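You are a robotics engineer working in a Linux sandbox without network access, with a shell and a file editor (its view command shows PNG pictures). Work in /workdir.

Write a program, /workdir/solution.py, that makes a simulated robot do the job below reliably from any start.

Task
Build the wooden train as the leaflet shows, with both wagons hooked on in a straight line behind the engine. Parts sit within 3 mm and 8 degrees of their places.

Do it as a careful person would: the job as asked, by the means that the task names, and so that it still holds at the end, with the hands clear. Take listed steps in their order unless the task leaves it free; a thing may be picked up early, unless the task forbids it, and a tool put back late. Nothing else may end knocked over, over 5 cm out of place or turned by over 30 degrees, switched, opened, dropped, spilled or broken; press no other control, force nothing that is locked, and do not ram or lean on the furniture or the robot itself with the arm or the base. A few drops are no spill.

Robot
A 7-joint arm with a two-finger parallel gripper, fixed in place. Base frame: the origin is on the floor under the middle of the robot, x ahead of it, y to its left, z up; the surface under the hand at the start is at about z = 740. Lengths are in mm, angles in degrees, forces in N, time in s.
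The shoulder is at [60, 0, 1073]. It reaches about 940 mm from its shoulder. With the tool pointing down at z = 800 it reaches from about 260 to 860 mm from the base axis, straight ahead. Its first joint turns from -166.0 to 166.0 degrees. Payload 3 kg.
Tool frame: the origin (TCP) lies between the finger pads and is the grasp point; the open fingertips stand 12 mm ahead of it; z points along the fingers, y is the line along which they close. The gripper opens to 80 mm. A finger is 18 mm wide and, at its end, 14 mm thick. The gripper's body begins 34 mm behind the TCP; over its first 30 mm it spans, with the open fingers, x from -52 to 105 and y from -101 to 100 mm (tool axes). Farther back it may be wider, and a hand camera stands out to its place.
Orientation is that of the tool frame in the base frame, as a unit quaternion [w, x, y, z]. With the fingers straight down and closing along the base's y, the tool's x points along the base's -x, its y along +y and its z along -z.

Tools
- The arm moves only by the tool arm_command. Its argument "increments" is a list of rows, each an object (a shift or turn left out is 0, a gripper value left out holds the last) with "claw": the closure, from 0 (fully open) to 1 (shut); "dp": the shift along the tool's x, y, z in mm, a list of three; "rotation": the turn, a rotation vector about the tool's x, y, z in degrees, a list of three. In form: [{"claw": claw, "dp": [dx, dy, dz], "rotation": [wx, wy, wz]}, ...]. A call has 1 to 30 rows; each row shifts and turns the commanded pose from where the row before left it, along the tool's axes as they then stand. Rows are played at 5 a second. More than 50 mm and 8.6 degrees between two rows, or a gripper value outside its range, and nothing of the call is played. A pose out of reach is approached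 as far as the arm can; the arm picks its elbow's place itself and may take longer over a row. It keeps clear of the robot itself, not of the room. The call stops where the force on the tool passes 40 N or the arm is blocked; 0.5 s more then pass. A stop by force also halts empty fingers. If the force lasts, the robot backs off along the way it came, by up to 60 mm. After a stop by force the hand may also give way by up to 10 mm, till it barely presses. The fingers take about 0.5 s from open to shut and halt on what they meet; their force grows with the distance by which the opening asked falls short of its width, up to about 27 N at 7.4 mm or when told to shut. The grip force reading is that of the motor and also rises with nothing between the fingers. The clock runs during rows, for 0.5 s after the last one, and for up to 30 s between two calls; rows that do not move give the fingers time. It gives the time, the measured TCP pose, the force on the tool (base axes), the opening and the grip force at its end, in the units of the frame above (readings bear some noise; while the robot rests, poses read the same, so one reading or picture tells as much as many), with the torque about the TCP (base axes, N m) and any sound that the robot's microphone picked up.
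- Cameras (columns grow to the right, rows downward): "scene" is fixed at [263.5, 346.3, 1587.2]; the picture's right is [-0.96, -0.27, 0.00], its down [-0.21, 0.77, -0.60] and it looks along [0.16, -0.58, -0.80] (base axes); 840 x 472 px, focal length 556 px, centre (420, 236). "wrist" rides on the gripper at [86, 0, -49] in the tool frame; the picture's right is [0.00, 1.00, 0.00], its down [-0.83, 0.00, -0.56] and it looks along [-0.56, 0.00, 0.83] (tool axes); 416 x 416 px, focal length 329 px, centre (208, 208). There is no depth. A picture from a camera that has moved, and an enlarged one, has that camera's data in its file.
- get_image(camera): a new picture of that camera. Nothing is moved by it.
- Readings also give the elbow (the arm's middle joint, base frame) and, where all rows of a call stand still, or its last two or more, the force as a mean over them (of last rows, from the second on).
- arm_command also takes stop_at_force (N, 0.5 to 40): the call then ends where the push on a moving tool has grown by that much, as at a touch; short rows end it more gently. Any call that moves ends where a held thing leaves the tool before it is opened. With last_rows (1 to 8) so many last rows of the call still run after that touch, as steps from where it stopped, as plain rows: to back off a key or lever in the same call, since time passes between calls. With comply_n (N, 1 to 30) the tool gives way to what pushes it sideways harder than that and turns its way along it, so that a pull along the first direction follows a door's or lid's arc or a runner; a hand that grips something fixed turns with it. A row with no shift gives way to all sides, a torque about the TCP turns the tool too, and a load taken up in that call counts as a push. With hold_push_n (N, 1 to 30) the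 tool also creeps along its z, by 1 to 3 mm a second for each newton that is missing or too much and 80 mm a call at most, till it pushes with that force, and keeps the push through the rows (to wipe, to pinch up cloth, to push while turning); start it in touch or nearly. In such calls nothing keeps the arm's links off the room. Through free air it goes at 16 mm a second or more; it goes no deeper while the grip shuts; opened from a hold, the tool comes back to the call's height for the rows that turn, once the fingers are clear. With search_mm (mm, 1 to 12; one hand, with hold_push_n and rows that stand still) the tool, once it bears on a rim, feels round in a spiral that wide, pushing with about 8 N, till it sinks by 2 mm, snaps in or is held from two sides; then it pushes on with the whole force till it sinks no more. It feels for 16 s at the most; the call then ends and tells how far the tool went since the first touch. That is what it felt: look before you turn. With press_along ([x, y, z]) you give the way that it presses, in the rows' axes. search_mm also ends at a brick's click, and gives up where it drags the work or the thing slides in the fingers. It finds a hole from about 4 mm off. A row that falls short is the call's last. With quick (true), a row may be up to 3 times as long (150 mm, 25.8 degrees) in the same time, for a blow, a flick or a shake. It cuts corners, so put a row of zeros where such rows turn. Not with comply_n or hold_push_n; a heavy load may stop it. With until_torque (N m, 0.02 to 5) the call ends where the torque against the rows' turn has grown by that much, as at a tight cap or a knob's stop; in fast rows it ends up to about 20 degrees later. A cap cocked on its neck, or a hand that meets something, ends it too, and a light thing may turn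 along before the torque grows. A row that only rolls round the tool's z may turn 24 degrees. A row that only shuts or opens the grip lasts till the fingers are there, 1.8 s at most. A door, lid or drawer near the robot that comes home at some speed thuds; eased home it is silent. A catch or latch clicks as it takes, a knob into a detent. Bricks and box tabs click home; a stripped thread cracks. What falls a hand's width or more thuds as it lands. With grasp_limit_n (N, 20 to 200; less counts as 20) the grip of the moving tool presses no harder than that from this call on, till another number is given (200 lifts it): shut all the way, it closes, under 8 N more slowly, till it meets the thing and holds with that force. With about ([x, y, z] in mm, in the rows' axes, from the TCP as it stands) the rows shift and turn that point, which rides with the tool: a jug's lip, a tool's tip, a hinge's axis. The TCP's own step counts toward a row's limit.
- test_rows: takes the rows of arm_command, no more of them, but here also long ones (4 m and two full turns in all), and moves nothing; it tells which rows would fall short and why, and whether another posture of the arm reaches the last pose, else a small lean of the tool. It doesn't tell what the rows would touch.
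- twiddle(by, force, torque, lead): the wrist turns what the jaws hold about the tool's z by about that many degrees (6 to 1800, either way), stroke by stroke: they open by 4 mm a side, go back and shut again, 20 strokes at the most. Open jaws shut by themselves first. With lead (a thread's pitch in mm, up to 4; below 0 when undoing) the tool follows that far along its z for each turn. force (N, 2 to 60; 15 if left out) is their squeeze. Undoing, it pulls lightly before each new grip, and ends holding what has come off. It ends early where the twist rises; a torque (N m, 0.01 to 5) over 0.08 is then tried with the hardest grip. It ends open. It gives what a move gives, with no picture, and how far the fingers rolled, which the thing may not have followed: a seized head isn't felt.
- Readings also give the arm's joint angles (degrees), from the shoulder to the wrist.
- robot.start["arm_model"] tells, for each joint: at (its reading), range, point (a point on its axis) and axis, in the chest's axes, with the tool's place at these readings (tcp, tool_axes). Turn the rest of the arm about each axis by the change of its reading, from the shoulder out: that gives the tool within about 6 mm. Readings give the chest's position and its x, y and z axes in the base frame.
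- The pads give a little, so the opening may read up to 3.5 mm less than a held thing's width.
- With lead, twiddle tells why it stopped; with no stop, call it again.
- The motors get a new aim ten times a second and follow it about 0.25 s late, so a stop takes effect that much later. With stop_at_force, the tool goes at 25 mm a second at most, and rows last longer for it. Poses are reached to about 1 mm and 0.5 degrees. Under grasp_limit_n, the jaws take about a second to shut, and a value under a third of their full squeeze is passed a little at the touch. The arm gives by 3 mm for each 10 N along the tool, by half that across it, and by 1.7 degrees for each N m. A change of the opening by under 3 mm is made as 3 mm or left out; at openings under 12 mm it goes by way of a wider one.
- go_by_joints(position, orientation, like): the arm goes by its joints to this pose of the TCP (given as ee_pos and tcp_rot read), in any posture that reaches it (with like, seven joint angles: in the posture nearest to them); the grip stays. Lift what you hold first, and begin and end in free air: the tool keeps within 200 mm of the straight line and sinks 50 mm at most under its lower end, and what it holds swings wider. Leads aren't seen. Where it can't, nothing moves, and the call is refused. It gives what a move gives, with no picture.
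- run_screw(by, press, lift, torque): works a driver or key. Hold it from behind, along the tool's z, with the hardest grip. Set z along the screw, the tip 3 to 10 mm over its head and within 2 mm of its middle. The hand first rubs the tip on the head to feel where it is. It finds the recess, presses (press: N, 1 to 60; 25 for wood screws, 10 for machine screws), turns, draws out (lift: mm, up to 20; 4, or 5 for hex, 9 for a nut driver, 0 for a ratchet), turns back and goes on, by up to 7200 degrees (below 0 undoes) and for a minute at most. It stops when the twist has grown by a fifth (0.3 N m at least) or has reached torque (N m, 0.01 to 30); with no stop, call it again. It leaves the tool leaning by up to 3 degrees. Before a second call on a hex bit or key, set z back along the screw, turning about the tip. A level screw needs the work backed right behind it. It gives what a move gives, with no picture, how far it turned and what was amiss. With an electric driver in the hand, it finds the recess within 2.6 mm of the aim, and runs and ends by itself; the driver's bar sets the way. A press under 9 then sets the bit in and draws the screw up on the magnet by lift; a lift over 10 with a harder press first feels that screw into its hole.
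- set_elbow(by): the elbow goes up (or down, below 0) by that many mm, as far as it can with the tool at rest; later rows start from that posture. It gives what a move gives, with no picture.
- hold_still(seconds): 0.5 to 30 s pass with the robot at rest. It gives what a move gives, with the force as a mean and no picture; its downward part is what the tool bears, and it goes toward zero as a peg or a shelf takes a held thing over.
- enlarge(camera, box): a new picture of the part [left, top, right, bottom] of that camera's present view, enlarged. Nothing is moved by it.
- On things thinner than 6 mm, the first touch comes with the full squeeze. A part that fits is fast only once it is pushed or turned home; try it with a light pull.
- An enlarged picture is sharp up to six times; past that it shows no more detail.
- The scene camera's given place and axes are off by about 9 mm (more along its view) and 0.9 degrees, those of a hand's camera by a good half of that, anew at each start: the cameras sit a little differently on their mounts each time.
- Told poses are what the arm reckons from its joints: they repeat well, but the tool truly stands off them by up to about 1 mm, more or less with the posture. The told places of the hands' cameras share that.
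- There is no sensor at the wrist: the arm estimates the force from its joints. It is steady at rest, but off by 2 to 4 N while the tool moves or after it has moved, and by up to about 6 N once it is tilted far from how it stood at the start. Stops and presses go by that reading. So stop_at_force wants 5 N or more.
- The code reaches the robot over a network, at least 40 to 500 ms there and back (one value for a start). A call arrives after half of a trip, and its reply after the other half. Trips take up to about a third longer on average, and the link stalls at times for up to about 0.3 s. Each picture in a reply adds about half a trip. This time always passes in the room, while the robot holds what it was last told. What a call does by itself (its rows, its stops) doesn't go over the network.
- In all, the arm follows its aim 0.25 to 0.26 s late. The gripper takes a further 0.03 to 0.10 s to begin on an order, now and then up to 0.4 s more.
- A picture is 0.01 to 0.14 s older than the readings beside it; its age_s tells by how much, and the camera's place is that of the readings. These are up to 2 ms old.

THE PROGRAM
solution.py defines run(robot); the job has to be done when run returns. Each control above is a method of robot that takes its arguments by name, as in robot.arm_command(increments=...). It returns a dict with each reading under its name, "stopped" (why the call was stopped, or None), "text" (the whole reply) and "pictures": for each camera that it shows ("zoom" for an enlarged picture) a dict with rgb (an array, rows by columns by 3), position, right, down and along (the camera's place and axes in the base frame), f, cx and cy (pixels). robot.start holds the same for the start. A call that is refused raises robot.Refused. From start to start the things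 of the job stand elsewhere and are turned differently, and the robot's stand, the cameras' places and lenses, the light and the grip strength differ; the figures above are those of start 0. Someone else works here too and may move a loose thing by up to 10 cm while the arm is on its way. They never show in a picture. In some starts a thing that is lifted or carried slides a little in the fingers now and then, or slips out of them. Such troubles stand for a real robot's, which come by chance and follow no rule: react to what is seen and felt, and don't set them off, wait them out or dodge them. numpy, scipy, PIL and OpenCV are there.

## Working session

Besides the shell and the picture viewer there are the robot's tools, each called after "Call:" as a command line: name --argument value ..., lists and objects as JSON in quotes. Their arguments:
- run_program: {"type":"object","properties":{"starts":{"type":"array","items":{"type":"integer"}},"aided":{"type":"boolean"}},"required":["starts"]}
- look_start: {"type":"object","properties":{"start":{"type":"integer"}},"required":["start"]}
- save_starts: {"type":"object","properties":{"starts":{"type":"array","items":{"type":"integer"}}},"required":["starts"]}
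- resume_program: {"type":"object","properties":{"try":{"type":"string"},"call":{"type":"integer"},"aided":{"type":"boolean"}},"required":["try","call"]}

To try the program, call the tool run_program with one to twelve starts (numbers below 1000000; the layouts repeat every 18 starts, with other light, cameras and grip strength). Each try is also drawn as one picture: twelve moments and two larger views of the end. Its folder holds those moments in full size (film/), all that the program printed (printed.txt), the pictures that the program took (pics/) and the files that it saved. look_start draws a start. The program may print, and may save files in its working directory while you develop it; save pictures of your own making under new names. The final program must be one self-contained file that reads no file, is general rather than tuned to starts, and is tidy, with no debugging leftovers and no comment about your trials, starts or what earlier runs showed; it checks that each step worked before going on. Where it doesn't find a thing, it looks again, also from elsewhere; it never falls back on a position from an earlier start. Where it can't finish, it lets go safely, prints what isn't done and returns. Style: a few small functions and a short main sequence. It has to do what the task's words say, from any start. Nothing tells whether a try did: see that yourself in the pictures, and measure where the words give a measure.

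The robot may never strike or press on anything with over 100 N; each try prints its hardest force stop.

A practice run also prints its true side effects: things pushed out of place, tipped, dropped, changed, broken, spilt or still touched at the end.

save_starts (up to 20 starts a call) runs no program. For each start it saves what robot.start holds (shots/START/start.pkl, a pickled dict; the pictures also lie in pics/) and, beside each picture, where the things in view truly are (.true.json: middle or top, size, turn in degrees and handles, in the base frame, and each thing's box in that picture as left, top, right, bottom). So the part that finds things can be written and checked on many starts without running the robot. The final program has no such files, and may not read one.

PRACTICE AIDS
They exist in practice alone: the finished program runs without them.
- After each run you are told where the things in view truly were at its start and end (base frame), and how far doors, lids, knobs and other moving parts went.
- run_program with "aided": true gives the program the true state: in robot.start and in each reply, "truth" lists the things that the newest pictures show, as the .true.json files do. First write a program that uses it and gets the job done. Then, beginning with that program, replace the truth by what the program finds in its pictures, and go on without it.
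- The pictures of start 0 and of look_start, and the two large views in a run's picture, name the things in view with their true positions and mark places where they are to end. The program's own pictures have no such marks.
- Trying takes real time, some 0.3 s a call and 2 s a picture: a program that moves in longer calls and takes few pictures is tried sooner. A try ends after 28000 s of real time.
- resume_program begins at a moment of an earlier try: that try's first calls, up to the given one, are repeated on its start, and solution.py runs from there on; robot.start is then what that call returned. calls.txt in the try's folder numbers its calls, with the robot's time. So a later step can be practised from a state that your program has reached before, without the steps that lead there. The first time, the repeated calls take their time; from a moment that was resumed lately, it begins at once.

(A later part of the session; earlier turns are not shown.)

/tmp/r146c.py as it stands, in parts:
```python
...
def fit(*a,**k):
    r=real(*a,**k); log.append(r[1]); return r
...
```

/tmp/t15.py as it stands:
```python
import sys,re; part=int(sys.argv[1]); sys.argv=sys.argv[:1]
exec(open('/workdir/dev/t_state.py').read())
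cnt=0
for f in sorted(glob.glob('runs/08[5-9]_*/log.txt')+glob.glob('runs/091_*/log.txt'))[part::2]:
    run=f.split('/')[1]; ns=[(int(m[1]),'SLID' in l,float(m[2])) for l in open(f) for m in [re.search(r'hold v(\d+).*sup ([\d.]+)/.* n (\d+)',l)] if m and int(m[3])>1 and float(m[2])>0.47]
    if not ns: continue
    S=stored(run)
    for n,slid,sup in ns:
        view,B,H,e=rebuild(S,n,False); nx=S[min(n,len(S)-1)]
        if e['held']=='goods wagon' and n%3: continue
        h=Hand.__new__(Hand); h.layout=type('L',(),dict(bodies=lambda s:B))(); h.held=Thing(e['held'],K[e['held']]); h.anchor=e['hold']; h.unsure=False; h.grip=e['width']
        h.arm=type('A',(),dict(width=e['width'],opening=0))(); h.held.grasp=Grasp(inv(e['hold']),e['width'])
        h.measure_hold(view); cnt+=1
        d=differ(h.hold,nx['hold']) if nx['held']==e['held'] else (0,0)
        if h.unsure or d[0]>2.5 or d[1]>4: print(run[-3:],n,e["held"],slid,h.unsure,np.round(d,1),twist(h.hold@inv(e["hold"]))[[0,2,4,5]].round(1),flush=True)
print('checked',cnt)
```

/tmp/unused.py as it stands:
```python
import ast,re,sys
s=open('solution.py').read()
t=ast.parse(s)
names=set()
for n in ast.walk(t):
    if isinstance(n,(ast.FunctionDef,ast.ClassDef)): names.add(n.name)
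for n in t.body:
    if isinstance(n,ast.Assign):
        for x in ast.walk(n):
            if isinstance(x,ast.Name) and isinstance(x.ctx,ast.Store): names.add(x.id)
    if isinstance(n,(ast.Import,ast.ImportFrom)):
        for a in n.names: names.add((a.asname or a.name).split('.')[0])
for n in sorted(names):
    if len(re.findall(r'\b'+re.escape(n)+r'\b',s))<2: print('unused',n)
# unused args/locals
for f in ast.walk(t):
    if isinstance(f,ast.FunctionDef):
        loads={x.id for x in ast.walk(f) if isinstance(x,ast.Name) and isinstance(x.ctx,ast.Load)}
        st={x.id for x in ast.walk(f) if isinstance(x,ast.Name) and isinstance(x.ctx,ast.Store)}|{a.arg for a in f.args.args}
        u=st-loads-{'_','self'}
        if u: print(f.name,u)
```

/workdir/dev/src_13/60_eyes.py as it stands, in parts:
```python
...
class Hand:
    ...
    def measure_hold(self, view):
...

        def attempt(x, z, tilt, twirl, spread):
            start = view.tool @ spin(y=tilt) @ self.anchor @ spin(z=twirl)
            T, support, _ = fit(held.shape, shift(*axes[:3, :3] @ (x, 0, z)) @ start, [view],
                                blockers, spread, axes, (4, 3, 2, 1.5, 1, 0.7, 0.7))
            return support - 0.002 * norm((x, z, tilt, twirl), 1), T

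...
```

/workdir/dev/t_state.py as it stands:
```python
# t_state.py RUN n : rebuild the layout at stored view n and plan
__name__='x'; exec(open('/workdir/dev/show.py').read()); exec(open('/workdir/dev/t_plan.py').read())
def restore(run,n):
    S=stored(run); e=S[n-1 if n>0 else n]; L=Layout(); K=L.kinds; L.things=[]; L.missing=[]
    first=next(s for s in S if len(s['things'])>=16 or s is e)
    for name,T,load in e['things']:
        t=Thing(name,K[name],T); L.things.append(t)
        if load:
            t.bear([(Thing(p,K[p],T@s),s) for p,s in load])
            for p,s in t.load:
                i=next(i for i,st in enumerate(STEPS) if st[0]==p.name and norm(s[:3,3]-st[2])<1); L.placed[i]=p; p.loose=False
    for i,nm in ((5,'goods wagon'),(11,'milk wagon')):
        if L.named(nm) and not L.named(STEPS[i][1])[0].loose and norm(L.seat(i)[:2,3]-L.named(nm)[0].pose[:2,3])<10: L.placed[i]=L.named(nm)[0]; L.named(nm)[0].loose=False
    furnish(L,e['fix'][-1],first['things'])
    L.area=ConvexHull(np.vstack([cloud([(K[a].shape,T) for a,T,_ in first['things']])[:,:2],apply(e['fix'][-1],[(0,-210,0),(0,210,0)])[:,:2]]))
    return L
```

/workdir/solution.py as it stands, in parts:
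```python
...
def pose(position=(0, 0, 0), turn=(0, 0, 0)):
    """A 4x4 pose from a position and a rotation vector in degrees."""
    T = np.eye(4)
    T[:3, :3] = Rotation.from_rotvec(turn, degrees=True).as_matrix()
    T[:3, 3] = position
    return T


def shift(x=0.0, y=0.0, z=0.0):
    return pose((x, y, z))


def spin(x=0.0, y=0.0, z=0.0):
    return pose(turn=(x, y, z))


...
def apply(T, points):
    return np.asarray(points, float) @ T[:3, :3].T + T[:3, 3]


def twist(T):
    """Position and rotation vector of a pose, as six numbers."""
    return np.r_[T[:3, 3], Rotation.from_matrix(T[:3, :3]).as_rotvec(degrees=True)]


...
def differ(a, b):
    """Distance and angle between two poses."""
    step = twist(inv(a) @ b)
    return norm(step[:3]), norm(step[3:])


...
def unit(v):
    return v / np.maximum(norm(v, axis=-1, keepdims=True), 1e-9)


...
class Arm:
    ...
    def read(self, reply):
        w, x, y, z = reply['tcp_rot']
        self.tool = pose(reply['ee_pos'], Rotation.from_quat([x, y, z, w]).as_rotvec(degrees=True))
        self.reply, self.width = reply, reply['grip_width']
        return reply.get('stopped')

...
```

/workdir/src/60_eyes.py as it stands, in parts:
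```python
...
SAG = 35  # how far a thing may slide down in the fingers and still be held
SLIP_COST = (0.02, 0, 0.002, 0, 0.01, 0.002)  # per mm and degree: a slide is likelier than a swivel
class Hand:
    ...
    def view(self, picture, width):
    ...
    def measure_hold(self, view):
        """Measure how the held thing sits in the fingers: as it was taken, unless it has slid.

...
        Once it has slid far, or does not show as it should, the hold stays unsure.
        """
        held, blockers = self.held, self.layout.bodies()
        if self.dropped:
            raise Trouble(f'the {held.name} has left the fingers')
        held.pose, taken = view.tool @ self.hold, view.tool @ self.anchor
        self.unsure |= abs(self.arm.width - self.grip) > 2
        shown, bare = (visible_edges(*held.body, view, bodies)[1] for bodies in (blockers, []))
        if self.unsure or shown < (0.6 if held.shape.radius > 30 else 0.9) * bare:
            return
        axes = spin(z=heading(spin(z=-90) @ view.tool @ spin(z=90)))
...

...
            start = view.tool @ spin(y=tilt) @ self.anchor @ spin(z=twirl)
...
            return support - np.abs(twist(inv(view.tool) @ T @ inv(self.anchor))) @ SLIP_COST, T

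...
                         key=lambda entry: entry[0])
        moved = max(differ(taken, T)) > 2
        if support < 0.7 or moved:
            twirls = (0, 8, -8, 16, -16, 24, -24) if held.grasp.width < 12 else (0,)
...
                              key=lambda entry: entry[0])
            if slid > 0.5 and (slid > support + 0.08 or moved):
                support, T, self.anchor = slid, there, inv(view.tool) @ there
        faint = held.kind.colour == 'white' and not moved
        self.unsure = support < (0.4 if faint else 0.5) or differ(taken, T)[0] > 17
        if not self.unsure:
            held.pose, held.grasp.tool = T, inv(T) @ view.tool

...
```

```bash
cd /workdir && python3 - <<'EOF'
s=open('/workdir/src/60_eyes.py').read()
a=s.index("        def attempt(x, z, tilt, twirl, spread):"); b=s.index("            if slid > 0.5 and")
s=s[:a]+'''        ray = unit(apply(taken, held.shape.centre) - view.pose[:3, 3])
        depths = np.linspace(-60, 60, 5) / held.shape.radius

        def attempt(spread, depth=0, x=0, z=0, tilt=0, twirl=0):
            start = view.tool @ spin(y=tilt) @ self.anchor @ spin(z=twirl)
            T, support, _ = fit(held.shape, shift(*axes[:3, :3] @ (x, 0, z) + depth * ray) @ start,
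                                [view], blockers, spread, axes, (4, 3, 2, 1.5, 1, 0.7, 0.7))
            T = shift(*-depth * ray) @ T
            return support - np.abs(twist(inv(view.tool) @ T @ inv(self.anchor))) @ SLIP_COST, T

        support, T = max((attempt((0.1, 1, 0.5, 0.3, 0.3, 1), depth) for depth in depths),
                         key=lambda entry: entry[0])
        moved = max(differ(taken, T)) > 2
        if support < 0.7 or moved:
            twirls = (0, 8, -8, 16, -16, 24, -24) if held.grasp.width < 12 else (0,)
            slides = product([0.3], depths, [0], range(0, -SAG, -6), [0], twirls)
            swivels = product([4], [0], (0, 6, -6), range(0, -SAG, -6), (0, 10, -10), twirls)
            slid, there = max((attempt((0.3, 1, 3, 0.5, give, len(twirls) ** 0.7), *start)
                               for give, *start in chain(slides, swivels)),
                              key=lambda entry: entry[0])
'''+s[b:]
s=s.replace('''spin(z=90)))

        ray = unit''','''spin(z=90)))
        ray = unit''')
s=s.replace('''        Once it has slid far, or does not show as it should, the hold stays unsure.
''','''        Blur makes a small thing look a little nearer or farther than it is, which is no slide.
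        Once it has slid far, or does not show as it should, the hold stays unsure.
''')
open('/workdir/src/60_eyes.py','w').write(s)
EOF
dev/build.sh final; awk 'length>100' solution.py; sed -n '/    def measure_hold/,/    def let_go/p' solution.py; timeout 400 python3 /tmp/r146c.py | tail -15 | cut -c1-130 | sed -n '1,6p;13,15p'
```

```text
    def measure_hold(self, view):
        """Measure how the held thing sits in the fingers: as it was taken, unless it has slid.

        Blur makes a small thing look a little nearer or farther than it is, which is no slide.
        Once it has slid far, or does not show as it should, the hold stays unsure.
        """
        held, blockers = self.held, self.layout.bodies()
        if self.dropped:
            raise Trouble(f'the {held.name} has left the fingers')
        held.pose, taken = view.tool @ self.hold, view.tool @ self.anchor
        self.unsure |= abs(self.arm.width - self.grip) > 2
        shown, bare = (visible_edges(*held.body, view, bodies)[1] for bodies in (blockers, []))
        if self.unsure or shown < (0.6 if held.shape.radius > 30 else 0.9) * bare:
            return
        axes = spin(z=heading(spin(z=-90) @ view.tool @ spin(z=90)))
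        ray = unit(apply(taken, held.shape.centre) - view.pose[:3, 3])
        depths = np.linspace(-60, 60, 5) / held.shape.radius

        def attempt(spread, depth=0, x=0, z=0, tilt=0, twirl=0):
            start = view.tool @ spin(y=tilt) @ self.anchor @ spin(z=twirl)
            T, support, _ = fit(held.shape, shift(*axes[:3, :3] @ (x, 0, z) + depth * ray) @ start,
                                [view], blockers, spread, axes, (4, 3, 2, 1.5, 1, 0.7, 0.7))
            T = shift(*-depth * ray) @ T
            return support - np.abs(twist(inv(view.tool) @ T @ inv(self.anchor))) @ SLIP_COST, T

        support, T = max((attempt((0.1, 1, 0.5, 0.3, 0.3, 1), depth) for depth in depths),
                         key=lambda entry: entry[0])
        moved = max(differ(taken, T)) > 2
        if support < 0.7 or moved:
            twirls = (0, 8, -8, 16, -16, 24, -24) if held.grasp.width < 12 else (0,)
            slides = product([0.3], depths, [0], range(0, -SAG, -6), [0], twirls)
            swivels = product([4], [0], (0, 6, -6), range(0, -SAG, -6), (0, 10, -10), twirls)
            slid, there = max((attempt((0.3, 1, 3, 0.5, give, len(twirls) ** 0.7), *start)
                               for give, *start in chain(slides, swivels)),
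                              key=lambda entry: entry[0])
            if slid > 0.5 and (slid > support + 0.08 or moved):
                support, T, self.anchor = slid, there, inv(view.tool) @ there
        faint = held.kind.colour == 'white' and not moved
        self.unsure = support < (0.4 if faint else 0.5) or differ(taken, T)[0] > 17
        if not self.unsure:
            held.pose, held.grasp.tool = T, inv(T) @ view.tool

    def let_go(self):
-1 -1.5 0.83/89 (-1.0,39.3) p-0.0 | 0.88/5 (-1.0,39.4) p-0.0 | 1.00/5 (-1.0,39.6) p0.0 | 1.00/5 (-1.0,39.5) p0.0
-1 0 1.00/5 (-1.0,39.3) p-0.0 | 0.83/5 (-1.0,39.3) p0.0 | 1.00/5 (-0.9,39.3) p-0.1 | 1.00/5 (-1.2,39.5) p0.0
-1 1.5 1.00/5 (-1.0,39.4) p-0.0 | 0.85/5 (-1.0,39.4) p0.0 | 1.00/5 (-1.0,39.6) p0.0 | 1.00/5 (-1.0,39.5) p0.0
0 -1.5 0.73/5 (0.1,38.5) p-0.1 | 0.83/5 (0.1,38.4) p-0.1 | 0.73/89 (0.1,38.7) p0.0 | 0.85/5 (0.1,38.6) p0.0
0 0 0.73/5 (0.1,38.5) p-0.1 | 0.88/5 (0.1,38.5) p-0.1 | 0.88/5 (0.0,38.7) p0.0 | 0.90/5 (-0.1,38.7) p0.0
0 1.5 0.72/5 (-0.1,38.8) p0.2 | 0.75/5 (-0.0,38.8) p0.1 | 0.87/5 (-0.0,38.8) p-0.0 | 0.84/5 (0.1,38.6) p0.0
3 -1.5 0.31/5 (2.9,36.3) p0.1 | 0.57/5 (3.0,36.3) p0.1 | 0.73/5 (3.0,36.3) p-0.1 | 0.76/5 (3.0,36.4) p0.0
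3 0 0.40/5 (2.9,36.3) p0.1 | 0.67/5 (2.9,36.3) p0.1 | 0.74/5 (3.0,36.3) p-0.1 | 0.75/89 (3.4,35.9) p-0.0
3 1.5 0.41/89 (2.8,36.3) p0.1 | 0.62/5 (2.8,36.4) p0.1 | 0.75/5 (2.8,36.4) p-0.0 | 0.74/5 (2.7,36.5) p0.1
```

```bash
cd /workdir && sed -i 's/if h.unsure or d\[0\]>2.5 or d\[1\]>4:/if h.unsure or max(differ(h.hold,e["hold"]))>2:/' /tmp/t15.py; (timeout 575 python3 /tmp/t15.py 0 > /tmp/o0 2>&1 & timeout 575 python3 /tmp/t15.py 1 > /tmp/o1 2>&1; wait); cat /tmp/o0 /tmp/o1
```

```text
t96 141 boiler True False [0.  0.1] [-0.1  3.5  0.3  0.2]
t98 229 white ring True False [0.  0.1] [ 0.7  3.4 -2.8 -0. ]
t98 260 plank True False [0. 0.] [-0.   2.2 -0.   0.1]
t98 283 churn True False [0. 0.] [-1.3  3.   0.6 -0.7]
100 94 white ring True False [0.3 0.9] [ 0.1  2.6 -0.1 -0.1]
100 102 yellow ring True False [0.1 0.1] [ 0.8  2.4 -2.8 -0. ]
102 23 boiler True False [0. 0.] [-0.2  5.8 -0.2 -0.1]
105 41 roof True False [0.2 0.3] [-0.5  5.4  0.3 -0. ]
109 149 orange block True False [0. 0.] [-0.2  5.8 -1.1 -0. ]
111 123 yellow ring True True [ 3.6 21.4] [ 0. -0. -0.  0.]
111 124 yellow ring True True [ 7.3 15.7] [-0.  0.  0.  0.]
111 125 yellow ring True False [1.  3.9] [ 1.9  2.4  0.  -0.6]
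115 50 roof True False [1.  1.6] [ 0.2  3.  -0.  -0.1]
115 123 teal block True False [0.5 0.2] [0.1 5.6 0.5 0.2]
checked 57
t95 36 roof True False [1.4 0.7] [-0.5  5.8  0.2 -0.5]
t97 102 orange block True False [0.6 0.2] [-0.   3.4 -0.3 -0.4]
t97 249 churn True False [0. 0.] [-1.6  5.2 -6.4  0.1]
t99 66 goods wagon True False [1.8 0.7] [ 0.  -0.2 -2.5 -1.1]
105 53 dome True False [0.4 0.8] [ 0.   3.  -0.  -0.1]
105 66 churn True False [0.5 0.7] [-0.2  4.1 -0.1 -0.2]
110 64 churn True False [4.4 8.6] [ 0.1 -1.3  5.   0. ]
114 138 plank True False [0.4 0. ] [-0.   4.3 -0.  -0. ]
checked 79
```

```bash
cd /workdir && cat src/*.py | cmp - solution.py && echo same && python3 /tmp/unused.py; wc -l solution.py; ls; ls dev
```

```text
same
unused run
2345 solution.py
__pycache__
dev
pics
runs
shots
solution.py
src
start0
D.npy
a.png
a1.png
aim.py
b.png
build.sh
cb.sh
collect.py
colours.pkl
cyc.txt
cyc_tail.py
d1.py
d2.py
d3.py
dims.py
e1.png
e1.py
e2.png
e2.py
e3.py
e4.py
e5.py
e6.py
ed.py
ends.py
err.py
exp_head.py
exp_tail.py
f1.png
f11.png
f1s.png
f2.png
fab83.py
found0.pkl
found1.pkl
found10.pkl
found11.pkl
found12.pkl
found2.pkl
found3.pkl
found4.pkl
found5.pkl
found6.pkl
found7.pkl
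found9.pkl
g.py
head.py
l.sh
l0.png
l1.png
l2.png
l3.png
lay.py
lay0.png
lay1.png
layouts.pkl
lean_tail.py
load.py
m.py
nudge_head.py
nudge_tail.py
o1
o1.py
o2
o2.py
o3.py
o_s
o_t
p.py
pops.py
queue.txt
rb.sh
replay.py
resume_tail.py
s.sh
sb.sh
scenes0.png
scenes1.png
scenes2.png
show.py
solution_072.py
src_0
src_1
src_10
src_11
src_12
src_13
src_2
src_3
src_4
src_5
src_6
src_7
src_8
src_9
state.pkl
stats.py
straight.py
t4.py
t_78.py
t_88.py
t_all.py
t_ask.py
t_dbg.py
t_fall.py
t_find.py
t_find2.py
t_lamp.py
t_lane.py
t_lean.py
t_lean2.py
t_plan.py
t_play.py
t_ring.py
t_seat.py
t_slid.py
t_state.py
t_survey.py
t_throw.py
t_tip.py
t_where.py
t_where2.py
t_where3.py
t_x.py
tab.py
tail.py
tr.py
xb.sh
```

Call:
run_program --starts '[147,148,149,150,151,152]'

```text
start 147: the program ran to its end; ended at 1479 s after 796 calls; force stops 0; side effects: none; picture: runs/102_start147/film.png
truly, at the start (base frame, mm): toy engine middle [397.0, 438.0, 787.0], turned -17.0 degrees; red boiler block middle [153.0, 422.0, 760.0], turned 15.0 degrees; black chimney middle [388.0, 607.0, 762.0], turned -46.0 degrees; yellow steam dome middle [594.0, 370.0, 757.0], turned 42.0 degrees; yellow cab block middle [226.0, 477.0, 762.0], turned -90.0 degrees; black cab roof middle [442.0, 226.0, 748.0], turned -58.0 degrees; goods wagon middle [827.0, 102.0, 788.0], turned -47.0 degrees; orange long block middle [249.0, 382.0, 751.0], turned 138.0 degrees; white round block middle [501.0, 338.0, 751.0], turned 44.0 degrees; teal long block middle [562.0, 458.0, 751.0], turned 41.0 degrees; yellow round block middle [797.0, 239.0, 751.0], turned -143.0 degrees; green plank middle [362.0, 238.0, 746.0], turned 44.0 degrees; milk wagon middle [714.0, 29.0, 767.0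], turned -45.0 degrees; toy milk churn middle [585.0, -73.0, 763.0], turned -50.0 degrees; toy milk churn middle [784.0, 42.0, 763.0], turned 11.0 degrees; toy milk churn middle [599.0, 169.0, 763.0], turned 147.0 degrees
truly, at the end (base frame, mm): toy engine middle [399.0, 433.0, 787.0], turned -25.0 degrees; red boiler block middle [368.0, 448.0, 790.0], turned -24.0 degrees; black chimney middle [353.0, 454.0, 818.0], turned -55.0 degrees; yellow steam dome middle [383.0, 441.0, 813.0], turned 64.0 degrees; yellow cab block middle [419.0, 424.0, 792.0], turned -25.0 degrees; black cab roof middle [420.0, 423.0, 821.0], turned -25.0 degrees; goods wagon middle [526.0, 374.0, 788.0], turned -25.0 degrees; orange long block middle [510.0, 381.0, 781.0], turned -25.0 degrees; white round block middle [560.0, 358.0, 781.0], turned 50.0 degrees; teal long block middle [544.0, 365.0, 803.0], turned -25.0 degrees; yellow round block middle [492.0, 389.0, 803.0], turned -94.0 degrees; green plank middle [527.0, 373.0, 820.0], turned -25.0 degrees; milk wagon middle [667.0, 308.0, 767.0], turned -25.0 degrees; toy milk churn middle [701.0, 292.0, 793.0], turned -13.0 degrees; toy milk churn middle [667.0, 307.0, 793.0], turned 35.0 degrees; toy milk churn middle [634.0, 323.0, 793.0], turned 155.0 degrees
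Trouble: the roof is not where it was.
Trouble: the white ring is not where it was.
The dome leans by 8.1 degrees.
The dome leans by 5.2 degrees.
The chimney leans by 7.8 degrees.
The dome leans by 5.7 degrees.
The chimney leans by 2.0 degrees.
The train is built.

start 148: the program ran to its end; ended at 1317 s after 595 calls; force stops 0; side effects: none; picture: runs/102_start148/film.png
truly, at the start (base frame, mm): toy engine middle [546.0, -157.0, 787.0], turned -89.0 degrees; red boiler block middle [407.0, -57.0, 760.0], turned 87.0 degrees; black chimney middle [692.0, -136.0, 762.0], turned -150.0 degrees; yellow steam dome middle [411.0, -144.0, 757.0], turned 105.0 degrees; yellow cab block middle [624.0, -167.0, 762.0], turned -30.0 degrees; black cab roof middle [499.0, -2.0, 748.0], turned -90.0 degrees; goods wagon middle [583.0, -577.0, 788.0], turned -90.0 degrees; orange long block middle [478.0, -248.0, 751.0], turned 83.0 degrees; white round block middle [748.0, -556.0, 751.0], turned -36.0 degrees; teal long block middle [629.0, -349.0, 751.0], turned 4.0 degrees; yellow round block middle [649.0, -260.0, 751.0], turned -146.0 degrees; green plank middle [336.0, 99.0, 746.0], turned 77.0 degrees; milk wagon middle [482.0, -575.0, 767.0], turned -72.0 degrees; toy milk churn middle [422.0, -284.0, 763.0], turned -169.0 degrees; toy milk churn middle [448.0, -439.0, 763.0], turned -94.0 degrees; toy milk churn middle [508.0, -325.0, 763.0], turned -49.0 degrees
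truly, at the end (base frame, mm): toy engine middle [546.0, -157.0, 787.0], turned -88.0 degrees; red boiler block middle [545.0, -122.0, 790.0], turned 91.0 degrees; black chimney middle [546.0, -105.0, 818.0], turned -134.0 degrees; yellow steam dome middle [545.0, -138.0, 813.0], turned 64.0 degrees; yellow cab block middle [547.0, -179.0, 792.0], turned -88.0 degrees; black cab roof middle [547.0, -179.0, 821.0], turned -88.0 degrees; goods wagon middle [550.0, -297.0, 788.0], turned -88.0 degrees; orange long block middle [549.0, -279.0, 781.0], turned -88.0 degrees; white round block middle [551.0, -334.0, 781.0], turned 92.0 degrees; teal long block middle [550.0, -316.0, 803.0], turned -88.0 degrees; green plank middle [550.0, -297.0, 820.0], turned 91.0 degrees; milk wagon middle [554.0, -452.0, 767.0], turned -89.0 degrees; toy milk churn middle [555.0, -489.0, 793.0], turned 154.0 degrees; toy milk churn middle [554.0, -415.0, 793.0], turned -88.0 degrees; toy milk churn middle [555.0, -452.0, 793.0], turned -56.0 degrees; orange tail lamp middle [556.0, -529.0, 776.0], turned 113.0 degrees
Trouble: no way to move the white ring.
The dome leans by 7.9 degrees.
The dome leans by 6.2 degrees.
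The chimney leans by 7.9 degrees.
The dome leans by 6.6 degrees.
The dome leans by 5.2 degrees.
The chimney leans by 4.1 degrees.
The train is built.

start 149: the program ran to its end; ended at 1050 s after 624 calls; force stops 0; side effects: none; picture: runs/102_start149/film.png
truly, at the start (base frame, mm): toy engine middle [506.0, -8.0, 787.0], turned -84.0 degrees; red boiler block middle [363.0, 131.0, 760.0], turned 16.0 degrees; black chimney middle [384.0, 255.0, 762.0], turned -74.0 degrees; yellow steam dome middle [642.0, -18.0, 757.0], turned 1.0 degrees; yellow cab block middle [324.0, -83.0, 762.0], turned 178.0 degrees; black cab roof middle [499.0, 319.0, 748.0], turned 103.0 degrees; goods wagon middle [624.0, -454.0, 788.0], turned -89.0 degrees; orange long block middle [628.0, -214.0, 751.0], turned 166.0 degrees; white round block middle [560.0, -123.0, 751.0], turned -90.0 degrees; teal long block middle [340.0, -160.0, 751.0], turned -13.0 degrees; yellow round block middle [619.0, 43.0, 751.0], turned -123.0 degrees; green plank middle [355.0, 14.0, 746.0], turned -155.0 degrees; milk wagon middle [334.0, -455.0, 767.0], turned -64.0 degrees; toy milk churn middle [369.0, -310.0, 763.0], turned -27.0 degrees; toy milk churn middle [247.0, -86.0, 763.0], turned 173.0 degrees; toy milk churn middle [522.0, -258.0, 763.0], turned -103.0 degrees
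truly, at the end (base frame, mm): toy engine middle [508.0, -10.0, 787.0], turned -83.0 degrees; red boiler block middle [503.0, 24.0, 790.0], turned -83.0 degrees; black chimney middle [501.0, 41.0, 818.0], turned -113.0 degrees; yellow steam dome middle [504.0, 7.0, 813.0], turned 126.0 degrees; yellow cab block middle [511.0, -32.0, 792.0], turned 96.0 degrees; black cab roof middle [511.0, -33.0, 821.0], turned 96.0 degrees; goods wagon middle [526.0, -149.0, 788.0], turned -83.0 degrees; toy engine front wheel middle [502.0, 41.0, 757.0], turned to 7.5 degrees (shut 0.0, open 360.0); toy engine rear wheel middle [510.0, -32.0, 757.0], turned to 7.5 degrees (shut 0.0, open 360.0); peg holder middle [540.0, 175.0, 748.0], turned -90.0 degrees; leaflet middle [798.0, -128.0, 873.0], turned -95.0 degrees; pen middle [796.0, 365.0, 815.0], turned 29.0 degrees
truly, parts that move: toy engine front wheel turns from 0 (shut) to 360 (open) degrees: 7.5 at the start, 7.5 to 7.5 on the way, 7.5 at the end; toy engine rear wheel turns from 0 (shut) to 360 (open) degrees: 7.5 at the start, 7.5 to 7.5 on the way, 7.5 at the end
The dome leans by 7.7 degrees.
The dome leans by 6.2 degrees.
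The chimney leans by 8.0 degrees.
The dome leans by 6.3 degrees.
The chimney leans by 7.2 degrees.
The dome leans by 6.1 degrees.
The chimney leans by 1.7 degrees.
The train is built.

start 150: the program ran to its end; ended at 243 s after 115 calls; force stops 0; side effects: none; picture: runs/102_start150/film.png
truly, at the start (base frame, mm): toy engine middle [274.0, 596.0, 787.0], turned -24.0 degrees; red boiler block middle [298.0, 826.0, 760.0], turned 71.0 degrees; black chimney middle [380.0, 462.0, 762.0], turned -3.0 degrees; yellow steam dome middle [477.0, 635.0, 757.0], turned 44.0 degrees; yellow cab block middle [98.0, 753.0, 762.0], turned -2.0 degrees; black cab roof middle [111.0, 608.0, 748.0], turned 55.0 degrees; goods wagon middle [641.0, 313.0, 788.0], turned -44.0 degrees; orange long block middle [351.0, 701.0, 751.0], turned 156.0 degrees; white round block middle [480.0, 116.0, 751.0], turned 176.0 degrees; teal long block middle [358.0, 397.0, 751.0], turned 145.0 degrees; yellow round block middle [439.0, 572.0, 751.0], turned -157.0 degrees; green plank middle [172.0, 484.0, 746.0], turned 37.0 degrees; milk wagon middle [580.0, 172.0, 767.0], turned -24.0 degrees; toy milk churn middle [486.0, 519.0, 763.0], turned 168.0 degrees; toy milk churn middle [409.0, 278.0, 763.0], turned -80.0 degrees; toy milk churn middle [234.0, 352.0, 763.0], turned 110.0 degrees
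truly, at the end (base frame, mm): toy engine middle [274.0, 596.0, 787.0], turned -24.0 degrees; red boiler block middle [271.0, 922.0, 760.0], turned 74.0 degrees; black chimney middle [380.0, 462.0, 762.0], turned -3.0 degrees; yellow steam dome middle [477.0, 635.0, 757.0], turned 44.0 degrees; yellow cab block middle [98.0, 753.0, 762.0], turned -2.0 degrees; black cab roof middle [111.0, 608.0, 748.0], turned 55.0 degrees; goods wagon middle [641.0, 313.0, 788.0], turned -44.0 degrees; orange long block middle [351.0, 701.0, 751.0], turned 156.0 degrees; white round block middle [480.0, 116.0, 751.0], turned 176.0 degrees; teal long block middle [358.0, 397.0, 751.0], turned 145.0 degrees; yellow round block middle [439.0, 572.0, 751.0], turned -157.0 degrees; green plank middle [172.0, 484.0, 746.0], turned 37.0 degrees; milk wagon middle [580.0, 172.0, 767.0], turned -24.0 degrees; toy milk churn middle [486.0, 519.0, 763.0], turned 168.0 degrees; toy milk churn middle [409.0, 278.0, 763.0], turned -80.0 degrees; toy milk churn middle [234.0, 352.0, 763.0], turned 110.0 degrees
Trouble: the boiler is not where it was.
Trouble: no way to move the boiler.
Trouble: no way to move the boiler.
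Trouble: no way to move the boiler.
Trouble: no way to move the boiler.
Trouble: no way to move the boiler.
Trouble: no way to move the boiler.
Not done: boiler, cab, roof, chimney, dome, goods wagon, orange block, white ring, yellow ring, teal block, plank, milk wagon, churn, churn, churn, lamp.

start 151: the program ran to its end; ended at 1539 s after 776 calls; force stops 0; side effects: none; picture: runs/102_start151/film.png
truly, at the start (base frame, mm): toy engine middle [502.0, 416.0, 787.0], turned -33.0 degrees; red boiler block middle [272.0, 483.0, 760.0], turned 3.0 degrees; black chimney middle [262.0, 289.0, 762.0], turned 51.0 degrees; yellow steam dome middle [420.0, 682.0, 757.0], turned -56.0 degrees; yellow cab block middle [471.0, 303.0, 762.0], turned 106.0 degrees; black cab roof middle [310.0, 228.0, 748.0], turned -132.0 degrees; goods wagon middle [918.0, 123.0, 788.0], turned -53.0 degrees; orange long block middle [477.0, 186.0, 751.0], turned 105.0 degrees; white round block middle [615.0, 260.0, 751.0], turned 12.0 degrees; teal long block middle [570.0, 208.0, 751.0], turned -29.0 degrees; yellow round block middle [661.0, -126.0, 751.0], turned 162.0 degrees; green plank middle [156.0, 409.0, 746.0], turned 102.0 degrees; milk wagon middle [766.0, 12.0, 767.0], turned -35.0 degrees; toy milk churn middle [507.0, 67.0, 763.0], turned -70.0 degrees; toy milk churn middle [377.0, 290.0, 763.0], turned 95.0 degrees; toy milk churn middle [557.0, 131.0, 763.0], turned 110.0 degrees
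truly, at the end (base frame, mm): toy engine middle [499.0, 416.0, 787.0], turned -40.0 degrees; red boiler block middle [474.0, 437.0, 790.0], turned -39.0 degrees; black chimney middle [460.0, 448.0, 818.0], turned 36.0 degrees; yellow steam dome middle [486.0, 426.0, 813.0], turned -53.0 degrees; yellow cab block middle [517.0, 401.0, 792.0], turned -40.0 degrees; black cab roof middle [517.0, 401.0, 821.0], turned -40.0 degrees; goods wagon middle [606.0, 325.0, 788.0], turned -40.0 degrees; orange long block middle [593.0, 336.0, 781.0], turned 140.0 degrees; yellow round block middle [579.0, 349.0, 803.0], turned -135.0 degrees; toy engine front wheel middle [460.0, 449.0, 757.0], turned to -7.6 degrees (shut 0.0, open 360.0); toy engine rear wheel middle [516.0, 402.0, 757.0], turned to -7.4 degrees (shut 0.0, open 360.0); peg holder middle [364.0, 541.0, 748.0], turned -45.0 degrees; goods wagon front wheel middle [578.0, 349.0, 757.0], turned to 5.9 degrees (shut 0.0, open 360.0); leaflet middle [677.0, 566.0, 873.0], turned -55.0 degrees; pen middle [411.0, 857.0, 815.0], turned 74.0 degrees; pen middle [436.0, 864.0, 815.0], turned 136.0 degrees
truly, parts that move: toy engine front wheel turns from 0 (shut) to 360 (open) degrees: -7.6 at the start, -7.6 to -7.6 on the way, -7.6 at the end; toy engine rear wheel turns from 0 (shut) to 360 (open) degrees: -7.4 at the start, -7.4 to -7.4 on the way, -7.4 at the end; goods wagon front wheel turns from 0 (shut) to 360 (open) degrees: 5.9 at the start, 5.9 to 5.9 on the way, 5.9 at the end
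Trouble: something is in the way.
Trouble: the yellow ring is not where it was.
The dome leans by 8.5 degrees.
The dome leans by 6.6 degrees.
The dome leans by 6.6 degrees.
The dome leans by 6.7 degrees.
The dome leans by 6.5 degrees.
The dome leans by 6.5 degrees.
The dome leans by 6.5 degrees.
The chimney leans by 8.3 degrees.
The dome leans by 6.6 degrees.
The dome leans by 6.7 degrees.
The dome leans by 6.5 degrees.
The chimney leans by 3.4 degrees.
The train is built.

start 152: the program ran to its end; ended at 982 s after 588 calls; force stops 0; side effects: none; picture: runs/102_start152/film.png
truly, at the start (base frame, mm): toy engine middle [510.0, -129.0, 787.0], turned -92.0 degrees; red boiler block middle [398.0, 8.0, 760.0], turned -143.0 degrees; black chimney middle [598.0, 173.0, 762.0], turned -175.0 degrees; yellow steam dome middle [477.0, 67.0, 757.0], turned 82.0 degrees; yellow cab block middle [639.0, -99.0, 762.0], turned 92.0 degrees; black cab roof middle [638.0, 47.0, 748.0], turned 84.0 degrees; goods wagon middle [515.0, -529.0, 788.0], turned -129.0 degrees; orange long block middle [564.0, -265.0, 751.0], turned -141.0 degrees; white round block middle [610.0, -175.0, 751.0], turned 113.0 degrees; teal long block middle [291.0, -218.0, 751.0], turned 32.0 degrees; yellow round block middle [513.0, -357.0, 751.0], turned 35.0 degrees; green plank middle [368.0, -107.0, 746.0], turned 135.0 degrees; milk wagon middle [356.0, -455.0, 767.0], turned -73.0 degrees; toy milk churn middle [394.0, -236.0, 763.0], turned -85.0 degrees; toy milk churn middle [268.0, -507.0, 763.0], turned 61.0 degrees; toy milk churn middle [643.0, -354.0, 763.0], turned 2.0 degrees
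truly, at the end (base frame, mm): toy engine middle [510.0, -129.0, 787.0], turned -92.0 degrees; red boiler block middle [510.0, -95.0, 790.0], turned 88.0 degrees; black chimney middle [510.0, -78.0, 818.0], turned 149.0 degrees; yellow steam dome middle [509.0, -113.0, 813.0], turned 20.0 degrees; yellow cab block middle [509.0, -151.0, 792.0], turned 89.0 degrees; black cab roof middle [509.0, -151.0, 821.0], turned 89.0 degrees; goods wagon middle [507.0, -269.0, 788.0], turned -91.0 degrees; orange long block middle [507.0, -251.0, 781.0], turned -91.0 degrees; white round block middle [506.0, -306.0, 781.0], turned -12.0 degrees; teal long block middle [508.0, -288.0, 803.0], turned -91.0 degrees; green plank middle [508.0, -269.0, 820.0], turned 89.0 degrees; milk wagon middle [503.0, -424.0, 767.0], turned -91.0 degrees; toy milk churn middle [504.0, -424.0, 793.0], turned -23.0 degrees; toy milk churn middle [503.0, -461.0, 793.0], turned 85.0 degrees; toy milk churn middle [504.0, -387.0, 793.0], turned -3.0 degrees; orange tail lamp middle [502.0, -501.0, 776.0], turned -128.0 degrees
Trouble: the churn is not where it was.
The dome leans by 8.0 degrees.
The dome leans by 4.7 degrees.
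The chimney leans by 8.1 degrees.
The dome leans by 4.6 degrees.
The chimney leans by 3.1 degrees.
The train is built.
```

```bash
cd /workdir && cat src/*.py | cmp - solution.py && echo same; wc -l src/*; cat runs/102_start150/printed.txt
```

```text
same
    37 src/00_head.py
   159 src/10_geometry.py
   215 src/20_parts.py
    25 src/25_steps.py
   227 src/30_vision.py
   376 src/35_find.py
   156 src/40_arm.py
   496 src/50_plan.py
   377 src/60_eyes.py
   277 src/70_job.py
  2345 total
Trouble: the boiler is not where it was.
Trouble: no way to move the boiler.
Trouble: no way to move the boiler.
Trouble: no way to move the boiler.
Trouble: no way to move the boiler.
Trouble: no way to move the boiler.
Trouble: no way to move the boiler.
Not done: boiler, cab, roof, chimney, dome, goods wagon, orange block, white ring, yellow ring, teal block, plank, milk wagon, churn, churn, churn, lamp.
```

View /workdir/runs/102_start150/film.png

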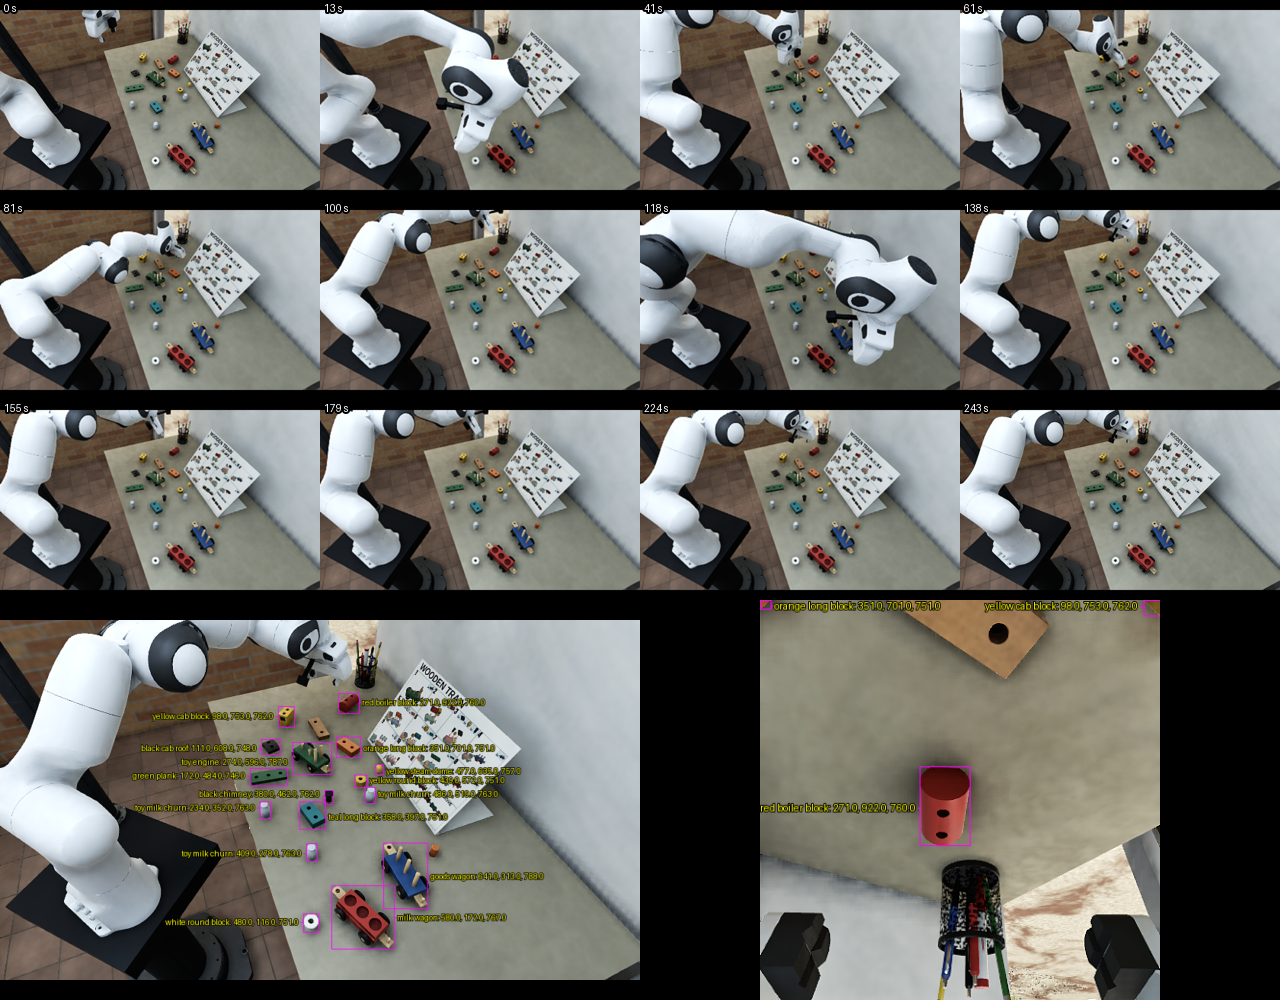

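Call:
save_starts --starts '[150]'

```text
shots/150: start.pkl, pics/000_scene.true.json, pics/000_wrist.true.json
```

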